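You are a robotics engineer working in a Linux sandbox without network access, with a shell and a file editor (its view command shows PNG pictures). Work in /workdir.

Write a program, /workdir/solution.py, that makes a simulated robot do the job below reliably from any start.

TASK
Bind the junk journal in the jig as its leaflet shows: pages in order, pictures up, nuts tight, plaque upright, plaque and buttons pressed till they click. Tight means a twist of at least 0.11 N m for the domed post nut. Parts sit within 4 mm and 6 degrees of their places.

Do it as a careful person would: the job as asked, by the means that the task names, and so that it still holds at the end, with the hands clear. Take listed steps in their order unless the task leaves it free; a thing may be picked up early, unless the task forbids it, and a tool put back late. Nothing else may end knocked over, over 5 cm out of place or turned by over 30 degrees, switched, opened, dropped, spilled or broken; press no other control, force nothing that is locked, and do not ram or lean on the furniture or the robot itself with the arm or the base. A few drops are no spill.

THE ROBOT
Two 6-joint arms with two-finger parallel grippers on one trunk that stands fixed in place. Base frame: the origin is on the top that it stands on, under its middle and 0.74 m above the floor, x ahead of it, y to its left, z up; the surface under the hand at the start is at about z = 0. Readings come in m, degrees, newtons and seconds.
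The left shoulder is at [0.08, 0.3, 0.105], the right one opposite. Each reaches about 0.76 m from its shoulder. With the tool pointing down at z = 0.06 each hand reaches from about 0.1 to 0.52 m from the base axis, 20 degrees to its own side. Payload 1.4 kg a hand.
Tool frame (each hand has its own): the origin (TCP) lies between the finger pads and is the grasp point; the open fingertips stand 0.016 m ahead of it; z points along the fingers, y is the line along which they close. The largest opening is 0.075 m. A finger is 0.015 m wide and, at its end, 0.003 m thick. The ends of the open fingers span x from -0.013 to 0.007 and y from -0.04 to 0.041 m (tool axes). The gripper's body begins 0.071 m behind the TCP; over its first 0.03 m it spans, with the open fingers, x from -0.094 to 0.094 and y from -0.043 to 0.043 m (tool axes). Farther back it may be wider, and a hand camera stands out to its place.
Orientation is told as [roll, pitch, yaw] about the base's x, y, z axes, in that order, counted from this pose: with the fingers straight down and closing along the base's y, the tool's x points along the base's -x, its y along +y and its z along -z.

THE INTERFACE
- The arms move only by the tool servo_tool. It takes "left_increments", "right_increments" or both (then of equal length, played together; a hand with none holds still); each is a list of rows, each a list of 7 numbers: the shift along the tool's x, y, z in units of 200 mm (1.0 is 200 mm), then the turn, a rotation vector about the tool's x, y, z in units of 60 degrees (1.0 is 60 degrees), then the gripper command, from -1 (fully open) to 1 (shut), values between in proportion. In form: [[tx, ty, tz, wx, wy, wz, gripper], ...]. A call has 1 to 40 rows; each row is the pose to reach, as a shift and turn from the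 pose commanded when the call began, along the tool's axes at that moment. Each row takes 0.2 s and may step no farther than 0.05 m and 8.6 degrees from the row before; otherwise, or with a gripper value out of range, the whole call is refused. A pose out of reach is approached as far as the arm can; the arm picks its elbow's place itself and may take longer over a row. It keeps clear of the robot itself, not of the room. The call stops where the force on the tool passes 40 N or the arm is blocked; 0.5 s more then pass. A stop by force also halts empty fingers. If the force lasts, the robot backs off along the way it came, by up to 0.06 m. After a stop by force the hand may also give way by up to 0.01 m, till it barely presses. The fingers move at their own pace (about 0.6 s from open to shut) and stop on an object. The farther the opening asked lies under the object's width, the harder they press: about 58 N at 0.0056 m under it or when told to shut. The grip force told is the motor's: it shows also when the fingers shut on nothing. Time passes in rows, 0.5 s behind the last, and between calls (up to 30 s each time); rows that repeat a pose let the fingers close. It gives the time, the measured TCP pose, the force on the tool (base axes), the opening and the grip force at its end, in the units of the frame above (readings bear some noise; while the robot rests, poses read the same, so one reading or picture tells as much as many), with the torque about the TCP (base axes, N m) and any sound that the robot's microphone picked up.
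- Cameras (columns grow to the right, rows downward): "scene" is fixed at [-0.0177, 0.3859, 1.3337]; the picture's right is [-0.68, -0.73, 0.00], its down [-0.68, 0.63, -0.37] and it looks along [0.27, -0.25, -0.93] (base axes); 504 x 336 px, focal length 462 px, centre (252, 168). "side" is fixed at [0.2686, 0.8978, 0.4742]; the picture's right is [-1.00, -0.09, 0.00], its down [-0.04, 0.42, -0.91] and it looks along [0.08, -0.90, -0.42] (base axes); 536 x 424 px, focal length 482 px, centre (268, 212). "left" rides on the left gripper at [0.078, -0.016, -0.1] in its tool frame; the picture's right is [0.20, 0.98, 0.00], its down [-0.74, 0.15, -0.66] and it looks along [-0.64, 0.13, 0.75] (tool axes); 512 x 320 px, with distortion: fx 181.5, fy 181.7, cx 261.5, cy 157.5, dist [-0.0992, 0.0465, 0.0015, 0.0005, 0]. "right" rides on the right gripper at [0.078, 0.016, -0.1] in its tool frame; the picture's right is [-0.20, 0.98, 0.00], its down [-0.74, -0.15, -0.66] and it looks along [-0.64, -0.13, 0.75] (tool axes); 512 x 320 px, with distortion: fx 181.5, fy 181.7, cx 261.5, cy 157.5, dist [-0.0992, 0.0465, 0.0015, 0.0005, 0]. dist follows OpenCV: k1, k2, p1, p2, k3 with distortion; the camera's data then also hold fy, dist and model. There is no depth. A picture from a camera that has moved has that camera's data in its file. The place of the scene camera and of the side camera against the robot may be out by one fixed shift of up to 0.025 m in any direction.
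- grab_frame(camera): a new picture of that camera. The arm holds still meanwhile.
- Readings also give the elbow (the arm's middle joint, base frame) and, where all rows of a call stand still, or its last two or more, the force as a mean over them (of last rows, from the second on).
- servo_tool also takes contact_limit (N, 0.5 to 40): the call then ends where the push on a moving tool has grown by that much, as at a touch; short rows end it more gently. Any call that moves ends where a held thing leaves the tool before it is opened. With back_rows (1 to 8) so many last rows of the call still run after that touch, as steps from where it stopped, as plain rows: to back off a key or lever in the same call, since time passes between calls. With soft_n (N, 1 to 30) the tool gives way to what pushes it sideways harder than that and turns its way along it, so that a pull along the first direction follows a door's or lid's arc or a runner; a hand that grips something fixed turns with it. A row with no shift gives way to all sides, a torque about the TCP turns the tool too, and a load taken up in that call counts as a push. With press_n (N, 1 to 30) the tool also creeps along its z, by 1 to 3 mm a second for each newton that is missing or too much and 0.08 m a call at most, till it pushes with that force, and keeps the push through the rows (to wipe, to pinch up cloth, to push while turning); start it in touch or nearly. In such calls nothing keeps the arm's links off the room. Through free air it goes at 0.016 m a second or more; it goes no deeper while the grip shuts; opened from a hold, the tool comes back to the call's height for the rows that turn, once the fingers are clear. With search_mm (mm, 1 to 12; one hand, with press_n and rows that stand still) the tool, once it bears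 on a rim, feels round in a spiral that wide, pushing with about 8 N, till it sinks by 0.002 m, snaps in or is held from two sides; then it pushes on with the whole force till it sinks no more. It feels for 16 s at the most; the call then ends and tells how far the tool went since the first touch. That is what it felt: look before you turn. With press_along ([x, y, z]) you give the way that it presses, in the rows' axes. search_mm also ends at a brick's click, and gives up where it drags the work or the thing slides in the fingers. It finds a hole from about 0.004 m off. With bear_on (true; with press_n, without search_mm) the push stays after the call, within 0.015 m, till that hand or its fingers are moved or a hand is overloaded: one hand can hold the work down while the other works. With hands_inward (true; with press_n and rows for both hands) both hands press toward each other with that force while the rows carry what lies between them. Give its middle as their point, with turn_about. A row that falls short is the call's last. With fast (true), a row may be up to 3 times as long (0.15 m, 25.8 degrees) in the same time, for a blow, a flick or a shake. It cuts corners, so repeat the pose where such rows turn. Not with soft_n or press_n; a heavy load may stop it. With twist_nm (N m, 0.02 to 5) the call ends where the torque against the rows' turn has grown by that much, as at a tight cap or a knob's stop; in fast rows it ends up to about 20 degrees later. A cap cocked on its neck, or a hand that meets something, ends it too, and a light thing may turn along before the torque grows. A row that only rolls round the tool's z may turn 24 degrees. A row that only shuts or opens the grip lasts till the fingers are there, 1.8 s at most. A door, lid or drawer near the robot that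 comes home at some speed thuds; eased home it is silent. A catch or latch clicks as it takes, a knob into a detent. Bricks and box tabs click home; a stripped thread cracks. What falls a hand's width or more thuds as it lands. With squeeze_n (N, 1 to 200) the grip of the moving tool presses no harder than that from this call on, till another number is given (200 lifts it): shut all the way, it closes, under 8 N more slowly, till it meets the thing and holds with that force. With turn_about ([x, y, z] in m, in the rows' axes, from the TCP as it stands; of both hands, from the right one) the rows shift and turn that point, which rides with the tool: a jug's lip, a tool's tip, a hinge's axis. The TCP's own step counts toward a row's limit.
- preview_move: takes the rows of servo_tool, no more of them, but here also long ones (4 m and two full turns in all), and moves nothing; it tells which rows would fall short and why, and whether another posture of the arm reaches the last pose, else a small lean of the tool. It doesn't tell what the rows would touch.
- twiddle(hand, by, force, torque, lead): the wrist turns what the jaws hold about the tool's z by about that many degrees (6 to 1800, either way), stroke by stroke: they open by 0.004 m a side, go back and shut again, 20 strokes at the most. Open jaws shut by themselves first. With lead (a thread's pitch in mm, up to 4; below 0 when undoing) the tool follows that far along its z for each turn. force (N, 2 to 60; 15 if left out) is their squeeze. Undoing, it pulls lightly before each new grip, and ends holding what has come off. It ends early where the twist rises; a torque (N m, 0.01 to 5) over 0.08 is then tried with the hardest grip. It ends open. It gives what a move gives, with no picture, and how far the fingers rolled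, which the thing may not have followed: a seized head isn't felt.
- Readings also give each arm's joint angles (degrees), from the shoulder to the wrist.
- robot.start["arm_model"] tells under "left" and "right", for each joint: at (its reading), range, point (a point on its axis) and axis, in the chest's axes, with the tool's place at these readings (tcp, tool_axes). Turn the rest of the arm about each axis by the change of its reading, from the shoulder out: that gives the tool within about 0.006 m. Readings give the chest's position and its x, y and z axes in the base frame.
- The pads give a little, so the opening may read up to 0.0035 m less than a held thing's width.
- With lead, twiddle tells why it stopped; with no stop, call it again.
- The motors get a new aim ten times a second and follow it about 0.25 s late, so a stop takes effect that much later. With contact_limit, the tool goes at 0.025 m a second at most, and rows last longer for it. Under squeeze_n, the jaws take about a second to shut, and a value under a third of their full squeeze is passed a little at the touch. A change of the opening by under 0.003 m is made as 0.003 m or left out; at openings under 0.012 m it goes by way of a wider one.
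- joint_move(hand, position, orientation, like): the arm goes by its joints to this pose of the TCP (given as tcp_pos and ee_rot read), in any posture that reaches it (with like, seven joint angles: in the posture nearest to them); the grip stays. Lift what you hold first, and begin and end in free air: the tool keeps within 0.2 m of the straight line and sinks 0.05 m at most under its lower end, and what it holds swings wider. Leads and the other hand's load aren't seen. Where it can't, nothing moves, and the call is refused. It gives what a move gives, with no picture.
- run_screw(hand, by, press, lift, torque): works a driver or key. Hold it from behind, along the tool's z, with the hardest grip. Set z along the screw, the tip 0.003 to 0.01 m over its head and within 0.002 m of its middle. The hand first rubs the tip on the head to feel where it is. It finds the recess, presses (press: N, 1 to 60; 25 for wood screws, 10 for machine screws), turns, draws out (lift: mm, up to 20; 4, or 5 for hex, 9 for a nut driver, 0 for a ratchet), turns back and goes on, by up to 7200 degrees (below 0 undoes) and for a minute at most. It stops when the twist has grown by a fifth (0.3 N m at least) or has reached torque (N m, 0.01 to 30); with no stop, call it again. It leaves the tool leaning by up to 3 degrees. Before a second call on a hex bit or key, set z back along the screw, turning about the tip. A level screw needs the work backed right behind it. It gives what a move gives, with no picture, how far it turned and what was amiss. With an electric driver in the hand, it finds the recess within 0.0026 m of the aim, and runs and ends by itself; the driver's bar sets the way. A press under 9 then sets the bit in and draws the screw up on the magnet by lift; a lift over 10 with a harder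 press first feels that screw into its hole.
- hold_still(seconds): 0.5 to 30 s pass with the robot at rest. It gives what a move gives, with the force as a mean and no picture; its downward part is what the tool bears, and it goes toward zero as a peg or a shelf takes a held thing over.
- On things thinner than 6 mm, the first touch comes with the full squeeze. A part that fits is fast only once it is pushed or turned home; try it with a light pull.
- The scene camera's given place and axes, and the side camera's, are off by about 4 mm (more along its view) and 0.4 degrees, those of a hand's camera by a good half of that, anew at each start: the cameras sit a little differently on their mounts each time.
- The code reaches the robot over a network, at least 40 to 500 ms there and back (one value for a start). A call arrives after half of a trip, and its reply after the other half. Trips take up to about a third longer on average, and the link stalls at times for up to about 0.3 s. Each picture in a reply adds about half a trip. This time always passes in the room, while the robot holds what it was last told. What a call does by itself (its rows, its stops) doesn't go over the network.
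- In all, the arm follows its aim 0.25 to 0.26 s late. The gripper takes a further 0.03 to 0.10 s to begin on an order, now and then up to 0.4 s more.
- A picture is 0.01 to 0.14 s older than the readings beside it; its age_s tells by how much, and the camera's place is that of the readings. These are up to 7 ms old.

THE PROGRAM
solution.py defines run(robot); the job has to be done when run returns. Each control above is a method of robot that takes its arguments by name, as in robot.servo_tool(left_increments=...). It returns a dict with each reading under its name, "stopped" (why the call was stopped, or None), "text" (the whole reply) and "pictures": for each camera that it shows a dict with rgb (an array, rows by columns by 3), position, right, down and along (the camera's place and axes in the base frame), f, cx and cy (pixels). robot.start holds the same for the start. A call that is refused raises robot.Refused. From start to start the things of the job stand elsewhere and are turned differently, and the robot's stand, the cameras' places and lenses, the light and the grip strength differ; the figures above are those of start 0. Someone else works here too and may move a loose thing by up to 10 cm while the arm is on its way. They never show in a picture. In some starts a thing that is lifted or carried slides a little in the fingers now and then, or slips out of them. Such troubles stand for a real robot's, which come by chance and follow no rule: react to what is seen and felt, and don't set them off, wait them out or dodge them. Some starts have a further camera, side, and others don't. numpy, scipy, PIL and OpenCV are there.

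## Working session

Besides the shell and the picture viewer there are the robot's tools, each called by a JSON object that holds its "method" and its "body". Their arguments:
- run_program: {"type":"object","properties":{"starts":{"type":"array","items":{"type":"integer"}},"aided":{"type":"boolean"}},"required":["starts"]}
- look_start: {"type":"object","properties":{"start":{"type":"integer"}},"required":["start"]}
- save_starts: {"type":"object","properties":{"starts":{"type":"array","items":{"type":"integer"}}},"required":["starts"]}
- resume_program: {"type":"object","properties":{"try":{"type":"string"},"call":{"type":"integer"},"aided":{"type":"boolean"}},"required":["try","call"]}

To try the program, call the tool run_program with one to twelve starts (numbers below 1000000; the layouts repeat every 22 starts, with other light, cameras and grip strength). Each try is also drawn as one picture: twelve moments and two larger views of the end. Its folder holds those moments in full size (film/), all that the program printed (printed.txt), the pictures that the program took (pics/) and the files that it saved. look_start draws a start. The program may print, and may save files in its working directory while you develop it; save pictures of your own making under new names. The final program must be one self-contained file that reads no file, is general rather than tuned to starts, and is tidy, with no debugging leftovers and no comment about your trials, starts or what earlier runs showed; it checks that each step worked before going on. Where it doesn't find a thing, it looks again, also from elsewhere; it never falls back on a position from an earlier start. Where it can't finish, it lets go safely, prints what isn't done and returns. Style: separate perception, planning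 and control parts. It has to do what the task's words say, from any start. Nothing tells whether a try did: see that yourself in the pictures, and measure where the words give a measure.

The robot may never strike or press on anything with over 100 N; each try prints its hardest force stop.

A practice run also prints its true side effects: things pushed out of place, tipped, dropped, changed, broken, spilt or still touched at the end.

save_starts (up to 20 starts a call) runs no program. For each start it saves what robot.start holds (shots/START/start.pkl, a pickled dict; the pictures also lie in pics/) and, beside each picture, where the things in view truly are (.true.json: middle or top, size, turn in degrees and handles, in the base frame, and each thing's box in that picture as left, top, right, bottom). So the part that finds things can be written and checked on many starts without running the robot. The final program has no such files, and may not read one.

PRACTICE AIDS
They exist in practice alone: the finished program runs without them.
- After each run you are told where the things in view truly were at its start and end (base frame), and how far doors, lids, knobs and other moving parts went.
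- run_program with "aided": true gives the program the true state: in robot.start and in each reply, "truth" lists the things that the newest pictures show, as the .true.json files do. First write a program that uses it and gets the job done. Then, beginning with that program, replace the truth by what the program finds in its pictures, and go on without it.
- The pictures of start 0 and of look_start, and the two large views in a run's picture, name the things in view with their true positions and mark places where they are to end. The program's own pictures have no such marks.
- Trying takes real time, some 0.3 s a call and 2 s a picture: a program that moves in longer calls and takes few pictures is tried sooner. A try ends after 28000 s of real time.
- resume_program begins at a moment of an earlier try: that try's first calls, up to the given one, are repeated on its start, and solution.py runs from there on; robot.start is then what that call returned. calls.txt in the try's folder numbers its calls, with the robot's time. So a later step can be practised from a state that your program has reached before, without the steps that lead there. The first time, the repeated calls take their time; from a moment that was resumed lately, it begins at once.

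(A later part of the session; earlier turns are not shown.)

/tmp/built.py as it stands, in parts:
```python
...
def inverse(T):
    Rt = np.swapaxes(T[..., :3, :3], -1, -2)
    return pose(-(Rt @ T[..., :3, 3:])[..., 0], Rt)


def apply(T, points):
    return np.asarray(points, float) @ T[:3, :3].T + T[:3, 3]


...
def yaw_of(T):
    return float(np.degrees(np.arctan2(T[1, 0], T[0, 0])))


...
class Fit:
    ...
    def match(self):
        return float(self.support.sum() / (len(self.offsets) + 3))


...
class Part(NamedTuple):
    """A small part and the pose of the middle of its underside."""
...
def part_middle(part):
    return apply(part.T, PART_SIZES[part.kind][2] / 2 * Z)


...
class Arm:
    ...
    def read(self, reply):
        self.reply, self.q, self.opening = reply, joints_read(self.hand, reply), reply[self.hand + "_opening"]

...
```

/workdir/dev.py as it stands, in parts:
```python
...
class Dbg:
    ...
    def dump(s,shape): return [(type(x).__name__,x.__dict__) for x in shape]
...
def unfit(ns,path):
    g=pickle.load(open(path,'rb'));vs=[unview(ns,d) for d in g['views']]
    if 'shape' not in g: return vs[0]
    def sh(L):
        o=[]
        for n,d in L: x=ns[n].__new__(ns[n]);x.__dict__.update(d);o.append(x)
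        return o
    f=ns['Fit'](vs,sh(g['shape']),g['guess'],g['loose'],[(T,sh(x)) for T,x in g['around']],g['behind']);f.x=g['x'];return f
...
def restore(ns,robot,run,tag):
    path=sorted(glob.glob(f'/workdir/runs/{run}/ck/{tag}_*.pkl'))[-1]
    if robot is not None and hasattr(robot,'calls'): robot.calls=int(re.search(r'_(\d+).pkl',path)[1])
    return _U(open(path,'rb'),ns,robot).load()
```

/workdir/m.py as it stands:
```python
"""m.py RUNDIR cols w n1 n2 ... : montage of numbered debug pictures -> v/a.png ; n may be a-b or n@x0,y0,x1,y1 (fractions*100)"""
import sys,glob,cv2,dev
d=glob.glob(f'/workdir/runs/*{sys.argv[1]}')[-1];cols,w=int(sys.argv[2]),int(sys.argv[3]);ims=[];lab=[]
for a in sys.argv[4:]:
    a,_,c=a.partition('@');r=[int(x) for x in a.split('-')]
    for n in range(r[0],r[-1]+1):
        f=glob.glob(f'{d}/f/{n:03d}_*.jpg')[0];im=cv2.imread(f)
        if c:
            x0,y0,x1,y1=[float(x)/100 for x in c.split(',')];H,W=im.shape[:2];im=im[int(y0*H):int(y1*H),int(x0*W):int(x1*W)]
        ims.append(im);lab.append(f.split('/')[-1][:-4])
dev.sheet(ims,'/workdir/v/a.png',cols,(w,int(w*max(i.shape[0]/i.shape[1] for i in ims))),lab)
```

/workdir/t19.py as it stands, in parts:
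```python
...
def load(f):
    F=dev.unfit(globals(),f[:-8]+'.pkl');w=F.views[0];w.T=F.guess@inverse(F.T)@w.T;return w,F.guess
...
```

```bash
cd /workdir && cat src/b_vision.py
```

```text
# =============================================================================
# Perception: pictures, shapes, and fitting a shape to its edges
# =============================================================================

UNKNOWN = (np.nan, np.nan, np.nan)


def tones(rgb):
    """Log brightness, warmth and greenness of colours; shadows change only the first."""
    r, g, b = np.moveaxis(np.log(np.asarray(rgb, np.float32) + 12), -1, 0)
    return np.stack([(r + g + b) / 3, r - b, 1.5 * (g - (r + b) / 2)], -1)


def sample(image, uv):
    """Bilinear samples of an image at pixel positions (..., 2)."""
    flat = np.asarray(uv, np.float32).reshape(-1, 2)
    count = len(flat)
    grid = np.resize(flat, (count // 512 + 1, 512, 2))
    out = cv2.remap(image, grid, None, cv2.INTER_LINEAR, borderMode=cv2.BORDER_REPLICATE)
    return out.reshape((-1,) + image.shape[2:])[:count].reshape(np.shape(uv)[:-1] + image.shape[2:])


def told_pose(picture):
    axes = np.stack([picture["right"], picture["down"], picture["along"]], 1)
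    return pose(picture["position"], Rotation.from_matrix(axes).as_matrix())


class View:
    """One picture, its lens, the camera's pose T, and how far off the robot's own parts hide things in it."""

    def __init__(self, picture, T, robot_balls):
        self.rgb = np.ascontiguousarray(picture["rgb"], np.float32)
        self.tones = tones(cv2.GaussianBlur(self.rgb, (0, 0), 0.6))
        self.f = np.array([picture["f"], picture.get("fy", picture["f"])], float)
        self.centre = np.array([picture["cx"], picture["cy"]], float)
        self.lens = np.array(picture.get("dist", np.zeros(5)), float)
        self.size = np.array(self.rgb.shape[1::-1])
        self.T = T
        u, v = np.meshgrid(*(np.arange(1, n + 2, 3) for n in self.size))
        along = self.rays(np.stack([u, v], -1)) @ (robot_balls[:, :3] - self.eye).T
        inside = robot_balls[:, 3] ** 2 - ((robot_balls[:, :3] - self.eye) ** 2).sum(1) + along ** 2
        entry = along - np.sqrt(np.maximum(inside, 0))
        self.robot_depth = np.where((inside > 0) & (entry > 0.012), entry, 9.0).min(1).reshape(u.shape)

    @property
    def eye(self):
        return self.T[:3, 3]

    def project(self, points):
        d = (np.asarray(points, float) - self.eye) @ self.T[:3, :3]
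        depth = np.maximum(d[..., 2], 1e-3)
        x, y = np.clip(d[..., 0] / depth, -3, 3), np.clip(d[..., 1] / depth, -3, 3)
        k1, k2, p1, p2, k3 = self.lens
        r2 = x * x + y * y
        gain = 1 + r2 * (k1 + r2 * (k2 + r2 * k3))
        return np.stack([x * gain + 2 * p1 * x * y + p2 * (r2 + 2 * x * x),
                         y * gain + p1 * (r2 + 2 * y * y) + 2 * p2 * x * y], -1) * self.f + self.centre

    def rays(self, uv):
        K = np.array([[self.f[0], 0, self.centre[0]], [0, self.f[1], self.centre[1]], [0, 0, 1]])
        xy = cv2.undistortPointsIter(np.asarray(uv, float).reshape(-1, 1, 2), K, self.lens, None, None,
                                     (cv2.TERM_CRITERIA_COUNT, 20, 0))[:, 0]
        return unit(np.c_[xy, np.ones(len(xy))] @ self.T[:3, :3].T)

    def on_level(self, uv, height):
        rays = self.rays(uv)
        return self.eye + rays * ((height - self.eye[2]) / rays[:, 2])[:, None]

    def open_at(self, uv, distance, border=3):
        """Whether something that far off would be seen at these pixels."""
        cell = np.clip(uv, 0, self.size - 1).astype(int) // 3
        within = ((uv >= border) & (uv <= self.size - 1 - border)).all(-1)
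        return within & (self.robot_depth[cell[..., 1], cell[..., 0]] > distance + 0.004)

    def shows(self, points, border=3):
        return self.open_at(self.project(points), np.linalg.norm(points - self.eye, axis=-1), border)

    def plan(self, T, half, step):
        """The picture as seen square on to the x-y plane of T: rows along x, columns along y."""
        x, y = (np.arange(-round(h / step), round(h / step) + 1) * step for h in half)
        points = apply(T, np.stack(np.broadcast_arrays(x[:, None], y[None], 0.0), -1))
        return sample(self.rgb, self.project(points)), self.shows(points, 1), points


class Block:
    """A box of one colour; `top` is that of its +z face. Edges that are found `by_hue` ignore shadows and gloss."""

    rim = False

    def __init__(self, centre, size, colour, top=None, R=None, edges=True, by_hue=False):
        self.T, self.half = pose(centre, R), np.asarray(size, float) / 2
        self.tones, self.edges, self.by_hue = tones([colour, top or colour]), edges, by_hue

    def outline(self, eye, spacing):
        points, tangents = [], []
        for a in range(3):
            count = int(2 * self.half[a] / spacing)
            b, c = (a + 1) % 3, (a + 2) % 3
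            for sb in (-1, 1):
                for sc in (-1, 1):
                    if count and (sb * eye[b] > self.half[b] or sc * eye[c] > self.half[c]):
                        p = np.zeros((count, 3))
                        p[:, a] = ((np.arange(count) + 0.5) / count * 2 - 1) * self.half[a]
                        p[:, b], p[:, c] = sb * self.half[b], sc * self.half[c]
                        points.append(p)
                        tangents.append(np.tile(np.eye(3)[a], (count, 1)))
        return points, tangents

    def hit(self, eye, rays):
        """Where rays from the eye enter, in ray lengths, and whether that is on the top."""
        with np.errstate(divide="ignore", invalid="ignore"):
            a, b = (-self.half - eye) / rays, (self.half - eye) / rays
        near, far = np.minimum(a, b), np.maximum(a, b)
        entry = near.max(1)
        return np.where((entry < far.min(1)) & (entry > 0), entry, np.inf), (near[:, 2] >= entry) & (eye[2] > 0)


class Card(Block):
    """A thin sheet whose cut edge is a light line."""

    rim = True

    def outline(self, eye, spacing):
        points, tangents = [], []
        for a in (0, 1):
            count = int(2 * self.half[a] / spacing) + 1
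            for side in (-1, 1):
                p = np.zeros((count, 3))
                p[:, a] = ((np.arange(count) + 0.5) / count * 2 - 1) * self.half[a]
                p[:, 1 - a] = side * self.half[1 - a]
                p[:, 2] = 0 if side * eye[1 - a] > self.half[1 - a] else np.sign(eye[2]) * self.half[2]
                points.append(p)
                tangents.append(np.tile(np.eye(3)[a], (count, 1)))
        return points, tangents


class Frame(Card):
    """A light line that is printed round a rectangle."""

    def hit(self, eye, rays):
        return np.full(len(rays), np.inf), np.zeros(len(rays), bool)

    def outline(self, eye, spacing):
        return super().outline(eye, spacing) if eye[2] > 0 else ([], [])


class Wedge(Block):
    """A box whose top rises along x by `slope`; `size` gives its height in the middle."""

    def __init__(self, centre, size, slope, colour):
        super().__init__(centre, size, colour)
        self.slope = slope

    def outline(self, eye, spacing):
        points, tangents = super().outline(eye - Z * self.slope * eye[0], spacing)
        for p, t in zip(points, tangents):
            share = (p[:, 2] / self.half[2] + 1) / 2
            p[:, 2] += share * self.slope * p[:, 0]
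            t[:, 2] += share * self.slope * t[:, 0]
        return points, tangents

    def hit(self, eye, rays):
        shear = np.eye(3) - self.slope * np.outer(Z, X)
        deep = Block((0, 0, 0), 2 * self.half + Z, UNKNOWN)
        entry, top = deep.hit(shear @ eye + Z / 2, rays @ shear.T)
        above = eye[2] + np.where(np.isfinite(entry), entry, 0) * rays[:, 2] > -self.half[2]
        return np.where(above, entry, np.inf), top


class Round(Block):
    """An upright cylinder."""

    def __init__(self, centre, diameter, height, colour, by_hue=False):
        super().__init__(centre, (diameter, diameter, height), colour, by_hue=by_hue)

    def outline(self, eye, spacing):
        r, h = self.half[0], self.half[2]
        a = np.linspace(0, 2 * np.pi, max(12, int(2 * np.pi * r / spacing)), endpoint=False)
        ring = np.stack([np.cos(a), np.sin(a), 0 * a], 1)
        levels = (-h, h) if h > 3e-4 else (h,)
        points, tangents = [r * ring + z * Z for z in levels], [np.cross(Z, ring)] * len(levels)
        count, reach = int(2 * h / spacing), np.hypot(eye[0], eye[1])
        if count and reach > 2 * r:
            for side in (-1, 1):
                b = np.arctan2(eye[1], eye[0]) + side * np.arccos(r / reach)
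                z = ((np.arange(count) + 0.5) / count * 2 - 1) * h
                points.append(r * np.array([np.cos(b), np.sin(b), 0]) + z[:, None] * Z)
                tangents.append(np.tile(Z, (count, 1)))
        return points, tangents

    def hit(self, eye, rays):
        a, b = (rays[:, :2] ** 2).sum(1), rays[:, :2] @ eye[:2]
        with np.errstate(divide="ignore", invalid="ignore"):
            root = np.sqrt(b * b - a * (eye[:2] @ eye[:2] - self.half[0] ** 2))
            low, high = (-self.half[2] - eye[2]) / rays[:, 2], (self.half[2] - eye[2]) / rays[:, 2]
            cap = np.minimum(low, high)
            entry, leave = np.maximum((-b - root) / a, cap), np.minimum((-b + root) / a, np.maximum(low, high))
        return np.where((entry < leave) & (entry > 0), entry, np.inf), (cap >= entry) & (eye[2] > 0)


def cast(eye, points, things, behind):
    """Tones met by the rays from the eye through the points, and how far along; things are (pose, solids)."""
    reach, seen = np.full(len(points), np.inf), np.tile(tones(behind), (len(points), 1))
    for T, solids in things:
        for solid in solids:
            into = inverse(T @ solid.T)
            t, top = solid.hit(apply(into, eye), (points - eye) @ into[:3, :3].T)
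            nearer = t < reach
            reach[nearer], seen[nearer] = t[nearer], solid.tones[top[nearer].astype(int)]
    return seen, reach


class Edges:
    """The edges of a shape that one view should show, with the change of tone expected across each."""

    def __init__(self, view, shape, T, around=(), behind=UNKNOWN, pixels=3.0, hidden_too=False):
        spacing = pixels * norm(T[:3, 3] - view.eye) / view.f[0]
        points, tangents, owner, rim = [np.zeros((0, 3))], [np.zeros((0, 3))], [], []
        for n, solid in enumerate(shape):
            if solid.edges:
                for p, t in zip(*solid.outline(apply(inverse(T @ solid.T), view.eye), spacing)):
                    points.append(apply(solid.T, p))
                    tangents.append(t @ solid.T[:3, :3].T)
                    owner += [n] * len(p)
                    rim += [solid.rim and p[0, 2] == 0] * len(p)
        local, rim = np.vstack(points), np.array(rim, bool)
        points, tangents = apply(T, local), np.vstack(tangents) @ T[:3, :3].T
        rays = points - view.eye
        distance = np.linalg.norm(rays, axis=1)
        across = unit(np.cross(tangents, rays) + 1e-12) * distance[:, None] / view.f[0]
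        side = np.where(rim, 1.5, 0.7)[:, None] * across
        seen, reach = cast(view.eye, np.vstack([points - side, points + side, points]), [(T, shape), *around], behind)
        (before, after, _), reach = np.split(seen, 3), np.split(reach, 3)[2]
        by_hue = np.array([shape[n].by_hue for n in owner], bool)
        weights = np.where(by_hue[:, None], [0, 1, 2], 1).astype(np.float32)
        change = (after - before) * weights
        plain = (np.abs(change).max(1) < 0.02) | (np.isnan(before[:, 0]) & np.isnan(after[:, 0]))
        keep = (reach > np.where(rim, 0.98, 0.996)) & (rim | ~plain) & (hidden_too | view.shows(points))
        uv = view.project(points)
        along = unit(view.project(points + 1e-4 * tangents) - uv + 1e-12)
        normal = np.stack([-along[:, 1], along[:, 0]], 1)
        normal *= np.sign(((view.project(points + across) - uv) * normal).sum(1, keepdims=True))
        self.view, self.local, self.normal, self.rim = view, local[keep], normal[keep], rim[keep]
        self.change = np.where(plain[:, None], 0, change)[keep].astype(np.float32)
        self.by_hue, self.weights, self.distance = by_hue[keep], weights[keep], distance[keep]

    def __len__(self):
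        return len(self.local)

    def likeness(self, change):
        """How well measured changes of tone (points, trials, 3) suit the expected ones: 0 to about 1."""
        expected, change = self.change[:, None], change * self.weights[:, None]
        size = np.sqrt((change ** 2).sum(-1)) + 1e-6
        wanted = np.sqrt((expected ** 2).sum(-1)) + 1e-6
        cosine = np.maximum((change * expected).sum(-1) / (size * wanted), 0)
        known = cosine ** 2 * size / (size + np.minimum(0.25 * wanted, 0.2))
        return np.where(np.isnan(wanted), 0.8 * size / (size + 0.12), known)

    def rim_likeness(self, before, middle, after):
        """The same for a light line, from the brightness on it and on its two sides."""
        rise = np.maximum(middle - np.maximum(before, after), 0) * self.rim[:, None]
        return rise / (rise + 0.07)

    def scores(self, uv, image, width):
        """Likeness at pixel positions (points, trials, 2); hidden ones count as middling."""
        step = width * self.normal[:, None]
        like = self.likeness(sample(image, uv + step) - sample(image, uv - step))
        if self.rim.any():
            like = np.maximum(like, self.rim_likeness(*(sample(image, uv + k * step)[..., 0] for k in (-1.5, 0, 1.5))))
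        return np.where(self.view.open_at(uv, self.distance[:, None], 0), like, 0.15)

    def measure(self, uv, reach):
        """Offset along the normal to the best edge within reach, and its likeness."""
        t = np.arange(-reach - 2.5, reach + 2.51, 0.5)
        along = self.normal[:, ::-1] * [1, -1]
        line = uv[:, None] + t[:, None] * self.normal[:, None]
        colours = sum(sample(self.view.rgb, line + k * along[:, None]) for k in (-1, 0, 1)) / 3
        shade, t, before, after = tones(colours), t[4:-4], colours[:, 2:-6], colours[:, 6:-2]
        contrast = np.where(self.by_hue[:, None, None], np.cross(before, after), after - before)
        step = best_peak(t, np.linalg.norm(contrast, axis=-1), self.likeness(shade[:, 6:-2] - shade[:, 2:-6]))
        light = shade[..., 0]
        line = best_peak(t, colours[:, 4:-4].sum(-1), self.rim_likeness(light[:, :-8], light[:, 4:-4], light[:, 8:]))
        return np.where(line[1] > 0.6 * step[1], [line[0], np.maximum(line[1], step[1])], step)


def best_peak(t, strength, likeness):
    """Per row: place and likeness of the peak of strength that suits best, near ones preferred."""
    peak = (strength[:, 1:-1] >= strength[:, :-2]) & (strength[:, 1:-1] >= strength[:, 2:])
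    best = 1 + np.argmax(likeness[:, 1:-1] * peak * np.exp(-0.5 * (t[1:-1] / t[-1]) ** 2), axis=1)
    rows = np.arange(len(strength))
    a, b, c = (strength[rows, best + k] for k in (-1, 0, 1))
    fine = np.clip((a - c) / np.minimum(2 * (a - 2 * b + c), -1e-6), -0.5, 0.5)
    return t[best] + 0.5 * fine, likeness[rows, best] * peak[rows, best - 1]


def freedoms(shift, degrees, axes=None, pivot=(0, 0, 0)):
    """Expected errors of a pose, as rows of shift and turn: along and about `axes`, turning about `pivot`."""
    axes = np.eye(3) if axes is None else axes
    shifts = [np.r_[s * a, 0, 0, 0] for s, a in zip(np.broadcast_to(shift, 3), axes.T) if s]
    spins = [np.radians(d) * np.r_[np.cross(pivot, a), a] for d, a in zip(np.broadcast_to(degrees, 3), axes.T) if d]
    return np.array(shifts + spins).reshape(-1, 6)


def camera_freedoms(view, T, shift, degrees):
    """The same for an object at T, as they come from a doubt about the camera's pose."""
    return freedoms(shift, degrees, pivot=apply(inverse(T), view.eye))


class Fit:
    """Fits the pose of a shape to one or more views. `loose` holds the expected errors of the guess."""

    def __init__(self, views, shape, guess, loose, around=(), behind=UNKNOWN):
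        self.views, self.shape, self.guess, self.loose = views, shape, guess, loose
        self.around, self.behind = around, behind
        self.x = np.zeros(len(loose))
        self.edges, self.likeness, self.offsets = [], np.zeros(0), np.zeros(0)
        self.information = np.zeros((len(loose), len(loose)))

    @property
    def T(self):
        return self.guess @ nudge(self.x @ self.loose)

    def find_edges(self, pixels):
        found = [Edges(view, self.shape, self.T, self.around, self.behind, pixels) for view in self.views]
        self.edges = [edges for edges in found if len(edges)]

    def pixels(self, edges):
        """Pixel positions of the edge points and their derivatives (points, 2, freedoms)."""
        T = self.T
        moves = self.loose[:, None, :3] + np.cross(self.loose[:, None, 3:], edges.local)
        uv = edges.view.project(apply(T, edges.local))
        return uv, np.moveaxis(edges.view.project(apply(T, edges.local + 0.01 * moves)) - uv, 0, -1) / 0.01

    def search(self, tries=1500, keep=6, pixels=6.0):
        """Looks widely for the pose, from blurred to sharp, and then refines it."""
        self.find_edges(pixels)
        if not self.edges:
            return self
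        rng = np.random.default_rng(0)
        linear = [self.pixels(edges) for edges in self.edges]
        slopes = np.vstack([np.einsum("nik,ni->nk", J, e.normal) for (_, J), e in zip(linear, self.edges)])
        stiffness = slopes.T @ slopes / len(slopes)
        seeds, spread = self.x[None], np.eye(len(self.x))
        for width in (4.0, 3.0, 2.0, 1.4, 1.0):
            if width > 1.5 and np.trace(stiffness) < width ** 2:
                continue
            trials = seeds[np.arange(tries) % len(seeds)]
            trials[len(seeds):] += rng.normal(size=(tries - len(seeds), len(self.x))) @ spread.T
            score = sum(e.scores((uv[..., None] + J @ (trials - self.x).T).transpose(0, 2, 1).astype(np.float32),
                                 cv2.GaussianBlur(e.view.tones, (0, 0), 0.4 * width), width).sum(0)
                        for (uv, J), e in zip(linear, self.edges)) / len(slopes) - 0.003 * (trials ** 2).sum(1)
            order, seeds = np.argsort(-score)[:200], []
            for x in trials[order]:
                if len(seeds) < keep and all((x - s) @ stiffness @ (x - s) > width ** 2 for s in seeds):
                    seeds.append(x)
            seeds, tries = np.array(seeds), max(tries * 2 // 3, 400)
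            spread = np.linalg.cholesky(np.linalg.inv(2 * np.eye(len(self.x)) + stiffness * len(self.x) / width ** 2))
        results = []
        for x in seeds[:3]:
            self.x = x.copy()
            self.refine((2.5, 1.5), pixels)
            results.append((self.match - 0.003 * self.x @ self.x, self.x))
        self.x = max(results, key=lambda result: result[0])[1]
        return self.refine((1.5, 1.5))

    def refine(self, reaches=(4, 3, 2, 1.5, 1.5), pixels=3.0):
        """Draws the shape onto the nearest suitable edges."""
        for n, reach in enumerate(reaches):
            if n % 3 == 0:
                self.find_edges(pixels)
            if not self.edges:
                self.likeness = self.offsets = np.zeros(0)
                return self
            parts = []
            for edges in self.edges:
                uv, J = self.pixels(edges)
                parts.append((np.einsum("nik,ni->nk", J, edges.normal), *edges.measure(uv, reach)))
            slopes, offsets, self.likeness = (np.concatenate(part) for part in zip(*parts))
            step = np.zeros(len(self.x))
            for scale in (0.6 * reach, 0.4 * reach, 0.3 * reach, 0.3 * reach):
                weight = pixels / 3 * self.likeness ** 2 / (1 + ((offsets - slopes @ step) / scale) ** 2) ** 2
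                self.information = slopes.T @ (weight[:, None] * slopes)
                step = np.linalg.solve(self.information + np.eye(len(step)), slopes.T @ (weight * offsets) - self.x)
            self.x, self.offsets = self.x + step, offsets - slopes @ step
        return self

    @property
    def support(self):
        """Per edge point: how well the picture bears it out."""
        return self.likeness * np.exp(-0.5 * (self.offsets / 0.7) ** 2)

    @property
    def match(self):
        return float(self.support.sum() / (len(self.offsets) + 3))


def scan(view, shape, area, yaws, behind, pixels, count=4):
    """The likeliest places of a shape that stands on the table within area ((x0, x1), (y0, y1))."""
    tile, found = 0.15, []
    image = cv2.GaussianBlur(view.tones, (0, 0), 1.0)
    for x, y, yaw in itertools.product(*(np.arange(low + tile / 2, high + tile / 2, tile) for low, high in area), yaws):
        T = flat_pose((x, y, 0), yaw)
        if (T[:3, 3] - view.eye) @ view.T[:3, 2] < 0.1 or np.abs(view.project(T[:3, 3]) / view.size - 0.5).max() > 0.7:
            continue
        edges = Edges(view, shape, T, behind=behind, pixels=pixels, hidden_too=True)
        steps = np.arange(-tile / 2, tile / 2, max(2.2 * norm(T[:3, 3] - view.eye) / view.f[0], 0.005))
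        shifts = np.array([(a, b, 0) for a in steps for b in steps])
        score = edges.scores(view.project(apply(T, edges.local)[:, None] + shifts), image, 2.0).mean(0)
        found += [(score[k], shifted(T, shifts[k])) for k in np.argsort(-score)[:3]]
    places = []
    for _, T in sorted(found, key=lambda item: -item[0]):
        if len(places) < count and all(apart(T, seen)[0] > 0.018 for seen in places):
            places.append(T)
    return places
```

```bash
cd /workdir && cat dev.py; sed -n '/^class ArmModel/,$p' src/a_geometry.py; sed -n 1,17p src/e_plans_small.py
```

```text
"""development helpers (not part of the final program)"""
import os,re,pickle,json,time,glob
import numpy as np
np.set_printoptions(precision=4,suppress=True,linewidth=170)
def load(ns,*parts):
    for f in sorted(glob.glob('/workdir/src/*.py')):
        if not parts or os.path.basename(f)[0] in parts: exec(compile(open(f).read(),f,'exec'),ns)
def start_no(): return int(re.search(r'start(\d+)',os.getcwd()).group(1))
JIG={0:(.315,.135),1:(.245,.05),2:(.355,.15),3:(.335,.15),4:(.285,.095),5:(.33,.165),6:(.335,-.275),7:(.30,-.275),8:(.31,.16),9:(.345,.145),10:(.275,.10),11:(.29,.17),12:(.27,.085),13:(.325,.03),14:(.325,-.17),15:(.28,-.255),16:(.34,.05),17:(.315,.145),18:(.29,.135),19:(.33,.04),20:(.275,.085),21:(.29,.15)}
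def truth(s): return json.load(open(f'/workdir/shots/{28 if s%22==6 else s%22}/pics/000_scene.true.json'))['things']
def draw(fit,scale=3,crop=True,pad=15,vi=0):
    import cv2
    v=fit.views[vi];im=cv2.resize(np.clip(v.rgb,0,255).astype(np.uint8)[...,::-1],None,fx=scale,fy=scale,interpolation=cv2.INTER_CUBIC).copy()
    k=0;UV=None
    for e in fit.edges:
        s=fit.support[k:k+len(e)] if len(fit.offsets) else np.zeros(len(e));k+=len(e)
        if e.view is not v: continue
        T=fit.T;UV=v.project(e.local@T[:3,:3].T+T[:3,3])
        for (u,w),q in zip(UV,s): cv2.circle(im,(int((u+.5)*scale),int((w+.5)*scale)),1,(0,255,0) if q>.3 else (0,0,255),-1)
    if crop and UV is not None:
        a=np.maximum(UV.min(0)-pad,0)*scale;b=(UV.max(0)+pad)*scale;im=im[int(a[1]):int(b[1]),int(a[0]):int(b[0])]
    return im
def sheet(ims,out,cols=4,size=(400,300),labels=None):
    import cv2
    rows=-(-len(ims)//cols);M=np.zeros((rows*size[1],cols*size[0],3),np.uint8)
    for k,im in enumerate(ims):
        if im is None or not im.size: continue
        s=min(size[0]/im.shape[1],size[1]/im.shape[0]);im=cv2.resize(im,(max(1,int(im.shape[1]*s)),max(1,int(im.shape[0]*s))),interpolation=cv2.INTER_AREA if s<1 else cv2.INTER_CUBIC)
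        y,x=k//cols*size[1],k%cols*size[0];M[y:y+im.shape[0],x:x+im.shape[1]]=im
        if labels:
            for c,t in(((0,0,0),3),((0,255,255),1)): cv2.putText(M,str(labels[k]),(x+2,y+13),0,.45,c,t)
    cv2.imwrite(out,M)
class Rec:
    """records all calls and replies"""
    def __init__(s,robot): s.r=robot;s.start=robot.start;s.Refused=robot.Refused;s.log=[('start',{},robot.start)]
    def __getattr__(s,n):
        def f(**k):
            r=getattr(s.r,n)(**k);s.log.append((n,k,r));return r
        return f
    def save(s): pickle.dump(s.log,open('rec.pkl','wb'))

class Dbg:
    """debug hooks: log file, drawn fits, call counting"""
    def __init__(s,ns,robot=None):
        s.ns=ns;s.n=0;s.t0=time.process_time();s.f=open('log.txt','a');s.robot=robot;os.makedirs('f',exist_ok=True)
        ns.update(note=s.note,show=s.show,show_view=s.show_view)
    def note(s,*a):
        r=s.robot
        print(f'[{getattr(r,"calls",0)} {getattr(r,"t",0):.0f}s c{time.process_time()-s.t0:.0f}]',*[f'{x:.3f}' if isinstance(x,float) else (np.round(x,4) if isinstance(x,np.ndarray) else x) for x in a],file=s.f,flush=True)
    def show(s,fit,tag,*a):
        import cv2
        s.n+=1;d=s.ns['difference'](fit.guess,fit.T)
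        s.note(f'#{s.n} {tag} match {fit.match:.2f}/{len(fit.offsets)} d',(d[:3]*1e3).round(1),np.degrees(d[3:]).round(1),*[x.round(1) if isinstance(x,np.ndarray) else x for x in a])
        cv2.imwrite(f'f/{s.n:03d}_{tag}.jpg',draw(fit,2,False),[1,88])
        if s.ns['DEV'].get('keep',1):
            g=dict(fit.__dict__);g['views']=[s.slim(v) for v in fit.views];g['edges']=[];g['shape']=s.dump(fit.shape);g['around']=[(T,s.dump(x)) for T,x in fit.around]
            pickle.dump(g,open(f'f/{s.n:03d}.pkl','wb'))
    def dump(s,shape): return [(type(x).__name__,x.__dict__) for x in shape]
    def slim(s,v):
        d=dict(v.__dict__);d['rgb']=v.rgb.astype(np.uint8);d.pop('tones');d['robot_depth']=v.robot_depth.astype(np.float16);return d
    def show_view(s,v,tag,*a):
        import cv2
        s.n+=1;s.note(f'#{s.n} {tag}',*a);cv2.imwrite(f'f/{s.n:03d}_{tag}.jpg',v.rgb[...,::-1].astype(np.uint8),[1,92])
        if s.ns['DEV'].get('keep',1): pickle.dump(dict(views=[s.slim(v)]),open(f'f/{s.n:03d}.pkl','wb'))
def unview(ns,d):
    import cv2
    v=ns['View'].__new__(ns['View']);v.__dict__.update(d);v.rgb=v.rgb.astype(np.float32);v.tones=ns['tones'](cv2.GaussianBlur(v.rgb,(0,0),.6));v.robot_depth=v.robot_depth.astype(float);return v
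def unfit(ns,path):
    g=pickle.load(open(path,'rb'));vs=[unview(ns,d) for d in g['views']]
    if 'shape' not in g: return vs[0]
    def sh(L):
        o=[]
        for n,d in L: x=ns[n].__new__(ns[n]);x.__dict__.update(d);o.append(x)
        return o
    f=ns['Fit'](vs,sh(g['shape']),g['guess'],g['loose'],[(T,sh(x)) for T,x in g['around']],g['behind']);f.x=g['x'];return f
class Count:
    """counts calls and logs the replies' remarks"""
    def __init__(s,robot): s.r=robot;s.start=robot.start;s.Refused=robot.Refused;s.calls=0;s.t=0;s.f=open('replies.txt','a');s.last=robot.start
    def __getattr__(s,n):
        def f(**k):
            r=getattr(s.r,n)(**k);s.calls+=1;s.t=r.get('time_s',s.t);s.last=r
            if n!='grab_frame':
                h=k.get('hand') or ('left' if 'left_increments' in k else 'right')
                odd=[l for l in r['text'].splitlines() if not re.match(r'(left|right|chest|time)[_ ][a-z_ \']+:',l)]
                print(s.calls,n,h,{a:(len(b) if a.endswith('ments') else b) for a,b in k.items()},'t',s.t,'stop',r['stopped'],'p',r[h+'_tcp_pos'],'F',r[h+'_wrist_force'],'M',r[h+'_wrist_torque'],'o',r[h+'_opening'],r[h+'_gripper_force'],odd,file=s.f,flush=True)
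            return r
        return f
def harness(ns,robot,main):
    import traceback
    robot=Count(robot);d=Dbg(ns,robot)
    try: main(robot)
    except Exception:
        t=traceback.format_exc();d.note(t);print(t.splitlines()[-1])
    print('calls',robot.calls,'t',robot.t,'cpu',round(time.process_time()-d.t0))

# ---- checkpoints: the program's state at a call, for resume_program
import io
class _P(pickle.Pickler):
    def __init__(s,f,ns,robot): super().__init__(f);s.ns=ns;s.robot=robot
    def persistent_id(s,o):
        if o is s.robot: return ('robot',)
        if isinstance(o,type) and s.ns.get(o.__name__) is o and not o.__module__.startswith(('scipy','numpy')): return ('class',o.__name__)
class _U(pickle.Unpickler):
    def __init__(s,f,ns,robot): super().__init__(f);s.ns=ns;s.robot=robot
    def persistent_load(s,p): return s.robot if p[0]=='robot' else s.ns[p[1]]
def save(ns,robot,state,tag):
    os.makedirs('ck',exist_ok=True)
    last=robot.last
    with open(f'ck/{tag}_{robot.calls}.pkl','wb') as f: _P(f,ns,robot).dump(state)
    ns['note']('checkpoint',tag,robot.calls)
def restore(ns,robot,run,tag):
    path=sorted(glob.glob(f'/workdir/runs/{run}/ck/{tag}_*.pkl'))[-1]
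    if robot is not None and hasattr(robot,'calls'): robot.calls=int(re.search(r'_(\d+).pkl',path)[1])
    return _U(open(path,'rb'),ns,robot).load()
class ArmModel:
    """How an arm truly stands at its readings, learnt from the places where its camera is found to be."""

    DOUBT = np.array([[0.012, 0.012, 0.004, 0.007, 0.017, 0.009],  # pose of the arm's foot
                      [1.0, 0.6, 0.6, 2.0, 1.5, 2.0],  # zero of each joint
                      [0.0, 0.05, 0.12, 0.3, 0.2, 0.2],  # give per N m
                      [0.0, 0.15, 0.1, 0.15, 0.15, 0.15],  # play that the weight takes up
                      [0.003, 0.003, 0.003, 0.006, 0.006, 0.006]])  # seat of the camera

    def __init__(self, hand, told_mount):
        self.hand, self.told_mount, self.sightings = hand, told_mount, []
        self.use(np.zeros(self.DOUBT.size))

    def use(self, x):
        self.x = x
        foot, self.zero, self.give, self.play, seat = x.reshape(self.DOUBT.shape) * self.DOUBT
        self.foot = pose(arm_base(self.hand)) @ nudge(foot) @ pose(-arm_base(self.hand))
        self.mount = self.told_mount @ nudge(seat)

    def bend(self, q):
        torques = weight_torques(self.hand, q)
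        return self.zero + self.give * torques + self.play * np.tanh(torques / 0.05)

    def links(self, q):
        return [self.foot @ T for T in link_poses(self.hand, q + self.bend(q))]

    def tool(self, q):
        return self.links(q)[3]

    def joints(self, T):
        """The readings at which the tool truly stands at T."""
        true = joints_for(self.hand, inverse(self.foot) @ T)
        return true - self.bend(true - self.zero)

    def learn(self, q, camera, landmark):
        """Takes in that at readings q the camera stood so, as measured on a landmark with the given pose."""
        self.sightings.append((q, inverse(camera) @ landmark, inverse(landmark)))
        readings, seen, back = (np.array(part) for part in zip(*self.sightings))

        def misses(x):
            self.use(x)
            D = back @ self.tool(readings) @ self.mount @ seen
            miss = np.c_[D[:, :3, 3] / 0.0007, rotation_vector(D[:, :3, :3]) / 0.005].ravel()
            return np.r_[miss / (1 + (miss / 2) ** 2) ** 0.25, x]

        self.use(least_squares(misses, self.x, method="lm", xtol=1e-4, ftol=1e-5).x)
# =============================================================================
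# Planning: the small parts
# =============================================================================

PART_ORDER = [("strip", POSTS.mean(0)), ("washer", POSTS[0]), ("washer", POSTS[1]), ("nut", POSTS[0]), ("nut", POSTS[1]),
              ("plaque", STUDS[0]), ("button", STUDS[1]), ("button", STUDS[2])]
TIP_DEPTHS = {"strip": 0.005, "washer": 0.0035, "nut": 0.006, "button": 0.002, "plaque": 0.0025}
LEANS = (-28, -15, -7, 0, 8, 17, 30, 45)
FINGER_ROOM = 0.012
APPROACH = 0.05
HOVER = 0.022
STUD_HEIGHT = 0.0035
THREAD_LEAD = 0.0008
STROKE_STEP = 8
TIGHT = 0.16

# How far below the pin's top each part is sent, and how far it must sink to count as being on the pin.
```

```bash
cd /workdir && for s in 44 47 48 49 50 52 53; do echo $s $(grep -h "held_\(strip\|washer\|nut\|plaque\|button\)" runs/024_start$s/log.txt | sed -E 's/.*#([0-9]+) held_(...)[a-z]* match ([0-9.]+)\/[0-9]+ d \[ *([^]]*)\].*/\1\2 \3(\4)/' | tr -s ' ' | tr '\n' '|'); done; C=@38,25,62,62; python m.py 024_start44 6 260 $(ls runs/024_start44/f | grep "held_\(washer\|nut\|plaque\|button\)" | cut -c1-3 | sed "s/$/$C/" | tr '\n' ' ')
```

```text
44 138str 0.48(0.7 0.3 2.6)|144was 0.43(0.3 -0.3 0. )|150was 0.42(0. -0.3 0. )|152was 0.36(1. 0.3 0. )|164nut 0.32(1.1 -1.8 0.2)|166nut 0.40(0.7 0.5 -0.1)|172nut 0.33(0.3 -3.5 0.6)|174nut 0.25(0.1 0.5 -0. )|176nut 0.26(0.4 -1.5 0.3)|182nut 0.27(0.8 -0.2 0.1)|188pla 0.32(0.8 -1.5 0.4)|194but 0.40(-1.6 -1.5 0.2)|199but 0.41(0.7 -1.8 0.2)|
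47 151str 0.46(0.9 0.3 0.1)|157was 0.37(0.4 -0.4 0. )|163was 0.38(0.5 -1.2 0.1)|165was 0.38(1. 0.3 0. )|180nut 0.43(0.7 0.1 0. )|195nut 0.23(0.3 1.2 0.1)|197nut 0.27(0.4 1.6 0.1)|199nut 0.25(0. -0.2 -0. )|205nut 0.42(-0. 0.7 -0.1)|
48 140str 0.50(0.3 0.1 1.9)|146was 0.34(0.6 -0. 0. )|152was 0.38(0.2 -2.2 0.2)|154was 0.44(0.7 0.4 -0. )|166nut 0.46(0.9 -0.1 0.1)|172nut 0.32(0.3 -0.7 0.1)|178pla 0.38(0.3 -0.1 0. )|188but 0.55(-0.3 -0.2 -0. )|194but 0.51(-0.6 -0.1 -0.1)|196but 0.52(0.5 -0.7 -0. )|
49 145str 0.43(0.8 0.9 0.3)|151was 0.44(0.4 -0.2 0. )|157was 0.36(0.7 -0.4 0. )|159was 0.28(0.4 0.7 -0.1)|161was 0.32(0.4 0.7 -0. )|173nut 0.50(-1.4 1.2 0.1)|179nut 0.40(0.9 1. 0.1)|185pla 0.42(2.8 0.5 0.7)|191but 0.44(0.8 -0.7 0.1)|197but 0.43(-0.6 0.4 -0.1)|
50 177str 0.39(1.2 -0.1 0.4)|183was 0.32(0.9 -0.4 0.2)|189was 0.40(0. -0.6 0.1)|203nut 0.25(-0.5 -0.7 -0.1)|218nut 0.29(-1.5 -0.6 -0.2)|224pla 0.35(0.2 -0.2 -0. )|226pla 0.29(-0.2 0.4 0.1)|232but 0.34(-0.8 0.1 -0.1)|238but 0.43(0.8 -0.8 0.1)|
52 141str 0.41(0.9 -0.5 0.1)|147was 0.39(0.1 -0.3 -0. )|153was 0.37(-0.4 -1.2 0.1)|155was 0.27(0.4 -0.4 0. )|157was 0.27(0.4 -0.1 0. )|
53 135str 0.34(1. -0.6 0.2)|141was 0.42(-0.3 -2.7 0.3)|147was 0.42(-0.4 -0.3 0. )|159nut 0.38(-0.1 0.6 -0.1)|165nut 0.40(0.2 -0.6 -0. )|171pla 0.38(0.5 -0.5 0. )|177but 0.46(-0.4 0.5 -0.1)|179but 0.46(0.4 -0.6 0.1)|185but 0.50(-0.3 -1. 0.1)|
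```

View /workdir/v/a.png

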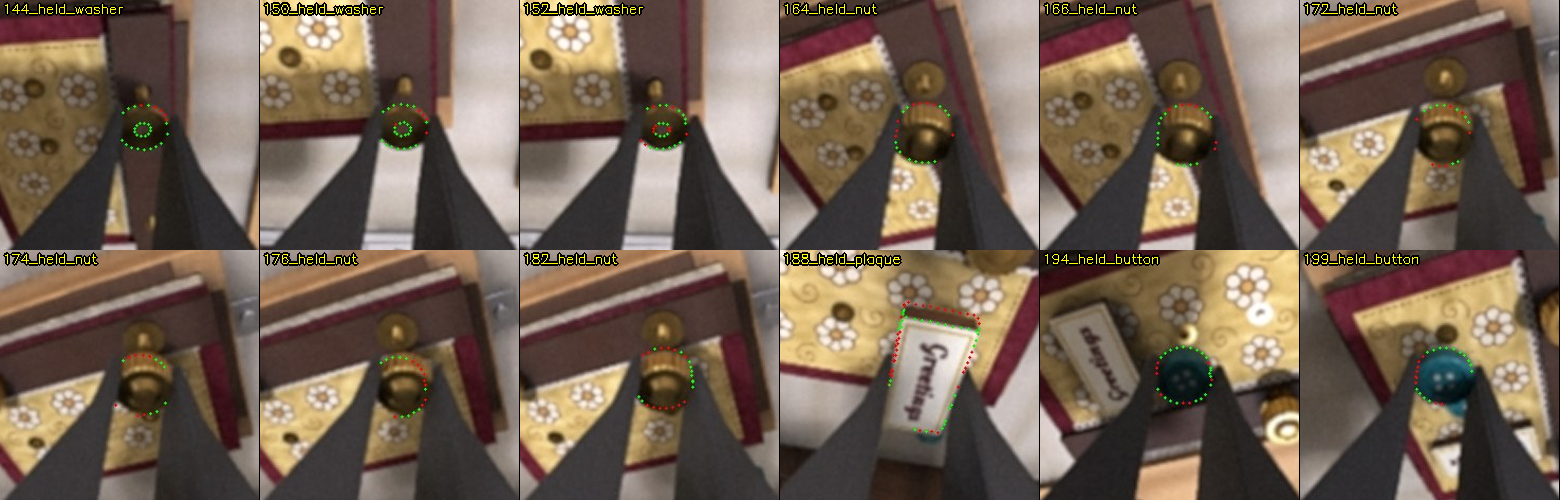

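```bash
cd /workdir && cat > t40.py <<'E'
import sys,re,glob,dev,numpy as np
G={'DEV':{}};dev.load(G);globals().update(G)
rows=[]
for d in sorted(glob.glob(f'runs/{sys.argv[1]}_start*')):
    try: pl=dev.restore(G,None,d[5:],'s11')
    except Exception: continue
    L=open(d+'/log.txt').read().splitlines();cur=None;out=[]
    for l in L:
        m=re.match(r'\[(\d+) \d+s c\d+\] (.*)',l)
        if not m: continue
        t=m.group(2)
        if t.startswith('grasp '): hand=t.split()[2]
        m=re.match(r'#(\d+) held_(strip|washer|nut|plaque|button)',t)
        if m: n,kind=int(m[1]),m[2]
        if t.startswith('rim'): cur=dict(run=d,n=n,kind=kind,hand=hand,rim=float(t.split()[1]),p=[]);out.append(cur)
        if t.startswith('peck') and cur: cur['p'].append([[float(x) for x in v.split()] for v in re.findall(r'\[([^\]]*)\]',t)[:2]])
    for c in out:
        f=dev.unfit(G,f"{d}/f/{c['n']:03d}.pkl");v=f.views[0];M=pl.arms[c['hand']].model
        tool=v.T@inverse(M.mount);h=apply(inverse(tool),part_middle(Part(c['kind'],f.T)))*1e3
        land=np.array(c['p'][-1][1]);ok=land[2]<-1.5
        c.update(h=h,ok=ok,land=land,lt=tool[:3,:3].T@np.r_[land[:2],0],yaw=yaw_of(tool),zdir=tool[:3,2])
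        print(d[-2:],c['n'],c['kind'][:3],c['hand'][0],'inhand',h.round(1),'rim',c['rim'],'n',len(c['p']),'landed(tool)',c['lt'][:2].round(1) if ok else '-', 'yaw',round(c['yaw']),'lean',round(np.degrees(np.arccos(-tool[2,2]))))
    rows+=out
import pickle;pickle.dump(rows,open('/tmp/rows.pkl','wb'))
E
python t40.py 024
```

```text
44 138 str l inhand [-0.2  0.3  8.4] rim 0.222 n 1 landed(tool) [ 0.6 -1.1] yaw -180 lean 1
44 144 was l inhand [-2.2  0.4 13. ] rim 0.884 n 4 landed(tool) [-0.3 -0.6] yaw 165 lean 1
44 150 was l inhand [-1.9  0.3 12.8] rim -0.457 n 9 landed(tool) - yaw 165 lean 0
44 152 was l inhand [-2.1 -0.  12.8] rim -0.13 n 5 landed(tool) [-1.5 -0.5] yaw 165 lean 0
44 164 nut l inhand [-3.1  1.3 11.3] rim -1.133 n 9 landed(tool) - yaw 150 lean 1
44 166 nut l inhand [-2.8  2.   9.9] rim 0.044 n 1 landed(tool) [-1.6  1.7] yaw 151 lean 1
44 172 nut l inhand [-4.3  0.5 11.2] rim -2.361 n 9 landed(tool) - yaw 60 lean 0
44 174 nut l inhand [-4.5  0.1 11.4] rim -2.866 n 9 landed(tool) - yaw 60 lean 0
44 176 nut l inhand [-5.6 -0.8 11.4] rim -2.724 n 9 landed(tool) - yaw 60 lean 1
44 182 nut l inhand [-1.3  0.8 11.5] rim -1.894 n 4 landed(tool) [-1.6 -0.2] yaw 60 lean 0
44 188 pla l inhand [-1.8  1.1 13.8] rim -2.277 n 1 landed(tool) [-0.8  0. ] yaw 90 lean 8
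44 194 but l inhand [-3.   0.9 15.3] rim -3.507 n 5 landed(tool) [-2.2  1. ] yaw -119 lean 1
44 199 but l inhand [-2.3  1.  13.8] rim -3.799 n 1 landed(tool) [-1.8  0.1] yaw 150 lean 1
47 151 str l inhand [-0.8  0.3 10.8] rim -1.243 n 1 landed(tool) [ 0.2 -2. ] yaw -180 lean 0
47 157 was l inhand [-0.9  0.6 12.3] rim -2.46 n 3 landed(tool) [-0.7  0. ] yaw 150 lean 0
47 163 was l inhand [-0.3  0.5 12.4] rim -1.559 n 9 landed(tool) - yaw 164 lean 0
47 165 was l inhand [-1.1  0.5 12.9] rim -1.279 n 1 landed(tool) [-1.5  0.4] yaw 165 lean 1
47 180 nut l inhand [-0.1  0.7 10.3] rim -1.909 n 2 landed(tool) [-1.7 -1.2] yaw 150 lean 1
47 195 nut l inhand [-1.4  0.2  9.7] rim -1.184 n 9 landed(tool) - yaw 150 lean 1
47 197 nut l inhand [-2.5 -0.5 10. ] rim -4.748 n 9 landed(tool) - yaw 150 lean 0
47 199 nut l inhand [-2.3 -1.  10.7] rim -1.624 n 9 landed(tool) - yaw 151 lean 1
47 205 nut l inhand [ 0.7  0.7 10.7] rim -8.803 n 1 landed(tool) [ 0.4 -0.2] yaw 165 lean 1
48 140 str l inhand [1.8 0.1 9.4] rim 0.687 n 5 landed(tool) [-0.4 -1. ] yaw 180 lean 1
48 146 was l inhand [-0.2  0.8 13.2] rim 0.97 n 1 landed(tool) [-1.1 -1.3] yaw 135 lean 1
48 152 was l inhand [-2.4  0.5 12.4] rim -0.243 n 9 landed(tool) - yaw 150 lean 0
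48 154 was l inhand [-2.6  0.2 11.9] rim 0.713 n 1 landed(tool) [-1.4  0.5] yaw 150 lean 0
48 166 nut l inhand [-1.3  1.   9.3] rim 0.444 n 1 landed(tool) [-1.4 -0.4] yaw 135 lean 0
48 172 nut l inhand [-1.8  0.5 10.6] rim 0.077 n 1 landed(tool) [-0.5 -1.7] yaw 149 lean 1
48 178 pla l inhand [-0.1  0.6 15.8] rim -1.47 n 1 landed(tool) [-1.3 -0. ] yaw 91 lean 8
48 188 but l inhand [-1.7  0.1 15. ] rim -1.866 n 1 landed(tool) [-1.3 -0.4] yaw 135 lean 0
48 194 but l inhand [ 0.7  0.3 15.4] rim -3.074 n 9 landed(tool) - yaw 135 lean 0
48 196 but l inhand [ 0.5  0.4 16. ] rim -2.152 n 1 landed(tool) [-2.1  0.3] yaw 135 lean 0
49 145 str l inhand [-0.1  0.9 12.1] rim 0.446 n 1 landed(tool) [ 0.1 -1.7] yaw -180 lean 0
49 151 was l inhand [-1.5  0.5 13.5] rim 0.695 n 1 landed(tool) [-0.4 -0.5] yaw 150 lean 1
49 157 was l inhand [-0.9  0.5 12.9] rim -0.331 n 9 landed(tool) - yaw 165 lean 0
49 159 was l inhand [-1.2 -0.2 13.1] rim -0.913 n 9 landed(tool) - yaw 165 lean 0
49 161 was l inhand [-1.7  0.9 13.4] rim -1.787 n 9 landed(tool) [-2.6 -0.4] yaw 165 lean 0
49 173 nut l inhand [-1.1  1.4 12.7] rim 0.072 n 2 landed(tool) [-1.4 -0. ] yaw 151 lean 0
49 179 nut l inhand [-0.2  1.  11.1] rim -1.034 n 2 landed(tool) [-0.2  1.5] yaw 60 lean 0
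49 185 pla l inhand [-2.9  0.3 15.8] rim -1.334 n 1 landed(tool) [ 0.  -1.4] yaw -180 lean 8
49 191 but l inhand [-1.8  0.2 15.1] rim -2.647 n 2 landed(tool) [-1.3 -1.2] yaw 150 lean 1
49 197 but l inhand [-1.1  0.1 14.9] rim -0.657 n 1 landed(tool) [-0.3 -1.3] yaw 135 lean 1
50 177 str r inhand [-1.8 -0.1 10.2] rim -1.765 n 1 landed(tool) [ 0.3 -0.6] yaw -180 lean 8
50 183 was r inhand [-0.9 -0.  11.5] rim -1.549 n 1 landed(tool) [-0.2  0.3] yaw -165 lean 8
50 189 was r inhand [-0.3  0.  12.4] rim -0.933 n 1 landed(tool) [-1.  -0.4] yaw -165 lean 0
50 203 nut r inhand [0.7 0.1 8.5] rim 0.062 n 9 landed(tool) [ 0.5 -0.3] yaw -165 lean 1
50 218 nut r inhand [ 1.6 -0.3 11.2] rim 0.373 n 2 landed(tool) [-0.4  0.4] yaw -164 lean 1
50 224 pla r inhand [-14.7  -0.   17.3] rim -1.192 n 9 landed(tool) - yaw -90 lean 8
50 226 pla r inhand [-14.7  -0.2  17.6] rim -1.546 n 1 landed(tool) [-0.3 -0.9] yaw -90 lean 8
50 232 but r inhand [ 1.3  0.5 14. ] rim 0.078 n 1 landed(tool) [-0.2 -0.1] yaw -165 lean 1
50 238 but r inhand [ 0.1 -0.4 15.7] rim -0.936 n 1 landed(tool) [-0.9 -1.9] yaw -165 lean 0
51 155 str r inhand [ 0.9 -0.7  9.7] rim -1.719 n 1 landed(tool) [0.8 0.2] yaw -180 lean 0
51 161 was r inhand [-1.1 -0.7 12.9] rim -2.516 n 3 landed(tool) [-0.9 -0.4] yaw -165 lean 1
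51 167 was r inhand [-0.1 -0.7 12.8] rim -2.226 n 2 landed(tool) [-0.8 -1.3] yaw -165 lean 1
51 179 nut r inhand [ 1.  -0.4 11.9] rim -1.915 n 1 landed(tool) [-0.7 -2. ] yaw -165 lean 1
51 191 nut r inhand [-0.1  0.2 13.4] rim -0.302 n 3 landed(tool) [-2.3  0.4] yaw -75 lean 1
51 197 pla r inhand [-1.  -0.7 13.9] rim -1.853 n 2 landed(tool) [-1.2 -0.9] yaw -89 lean 0
51 203 but r inhand [ 0.9 -0.2 13.3] rim -1.458 n 1 landed(tool) [ 0.  -0.8] yaw -166 lean 1
51 209 but r inhand [ 1.6 -0.9 14. ] rim -1.468 n 1 landed(tool) [ 0.6 -0.7] yaw -76 lean 7
52 141 str l inhand [-1.2 -0.5 11. ] rim -0.122 n 1 landed(tool) [-0.1 -1.2] yaw -180 lean 0
52 147 was l inhand [-0.8 -0.  13.5] rim 0.186 n 1 landed(tool) [ 0.2 -0.3] yaw 150 lean 0
52 153 was l inhand [ 0.2 -0.6 12.4] rim -0.729 n 9 landed(tool) - yaw 165 lean 0
52 155 was l inhand [-0.2 -2.  12.8] rim -6.626 n 9 landed(tool) - yaw 166 lean 0
52 157 was l inhand [-0.8 -1.9 13.5] rim -2.395 n 9 landed(tool) - yaw 166 lean 0
53 135 str l inhand [-0.2 -0.6 10.8] rim -1.432 n 1 landed(tool) [ 0.2 -1.4] yaw 180 lean 0
53 141 was l inhand [-1.7 -0.2 13.2] rim -1.823 n 1 landed(tool) [-0.5  0.4] yaw 150 lean 0
53 147 was l inhand [ 0.  -0.6 12.3] rim -1.681 n 2 landed(tool) [-1.3 -1.7] yaw 165 lean 0
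53 159 nut l inhand [ 1.9 -0.2 10.7] rim -0.538 n 1 landed(tool) [-1.1  0.4] yaw 150 lean 0
53 165 nut l inhand [ 0.9 -0.8 12.3] rim 0.098 n 3 landed(tool) [-0.7 -0.6] yaw -120 lean 1
53 171 pla l inhand [-0.1 -0.8 14. ] rim -0.942 n 2 landed(tool) [-1.7 -1.5] yaw -90 lean 7
53 177 but l inhand [ 1.6 -0.7 14. ] rim -1.163 n 9 landed(tool) - yaw 150 lean 1
53 179 but l inhand [ 1.4 -1.3 14.5] rim -2.586 n 9 landed(tool) [-1.  -0.5] yaw 151 lean 1
53 185 but l inhand [ 0.9 -0.5 13.9] rim -1.795 n 1 landed(tool) [-0.5 -1. ] yaw 165 lean 1
54 138 str l inhand [-0.  -0.3 10.4] rim 0.008 n 2 landed(tool) [-0.3 -1.9] yaw 179 lean 1
54 144 was l inhand [ 1.2 -0.3 12.9] rim -0.332 n 1 landed(tool) [-0.8 -1.2] yaw 135 lean 1
54 150 was l inhand [ 0.9 -0.1 13.2] rim -0.026 n 1 landed(tool) [ 0.  -0.6] yaw 150 lean 0
54 166 nut l inhand [ 0.7 -0.1 11.4] rim -0.441 n 1 landed(tool) [-1.  -0.6] yaw 135 lean 0
54 178 nut l inhand [-0.9  0.3 11.1] rim -0.51 n 1 landed(tool) [0.1 0.4] yaw 45 lean 1
54 184 pla l inhand [-1.2 -0.1 15.4] rim -1.772 n 9 landed(tool) - yaw 90 lean 9
54 186 pla l inhand [-0.4  0.1 15.6] rim -0.752 n 2 landed(tool) [1.2 0.2] yaw 89 lean 7
54 192 but l inhand [-0.6  0.3 15.1] rim -2.459 n 2 landed(tool) [1.3 0.5] yaw 31 lean 8
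54 198 but l inhand [ 0.2 -0.1 14.3] rim -2.415 n 1 landed(tool) [-1.1 -1.1] yaw 135 lean 0
```

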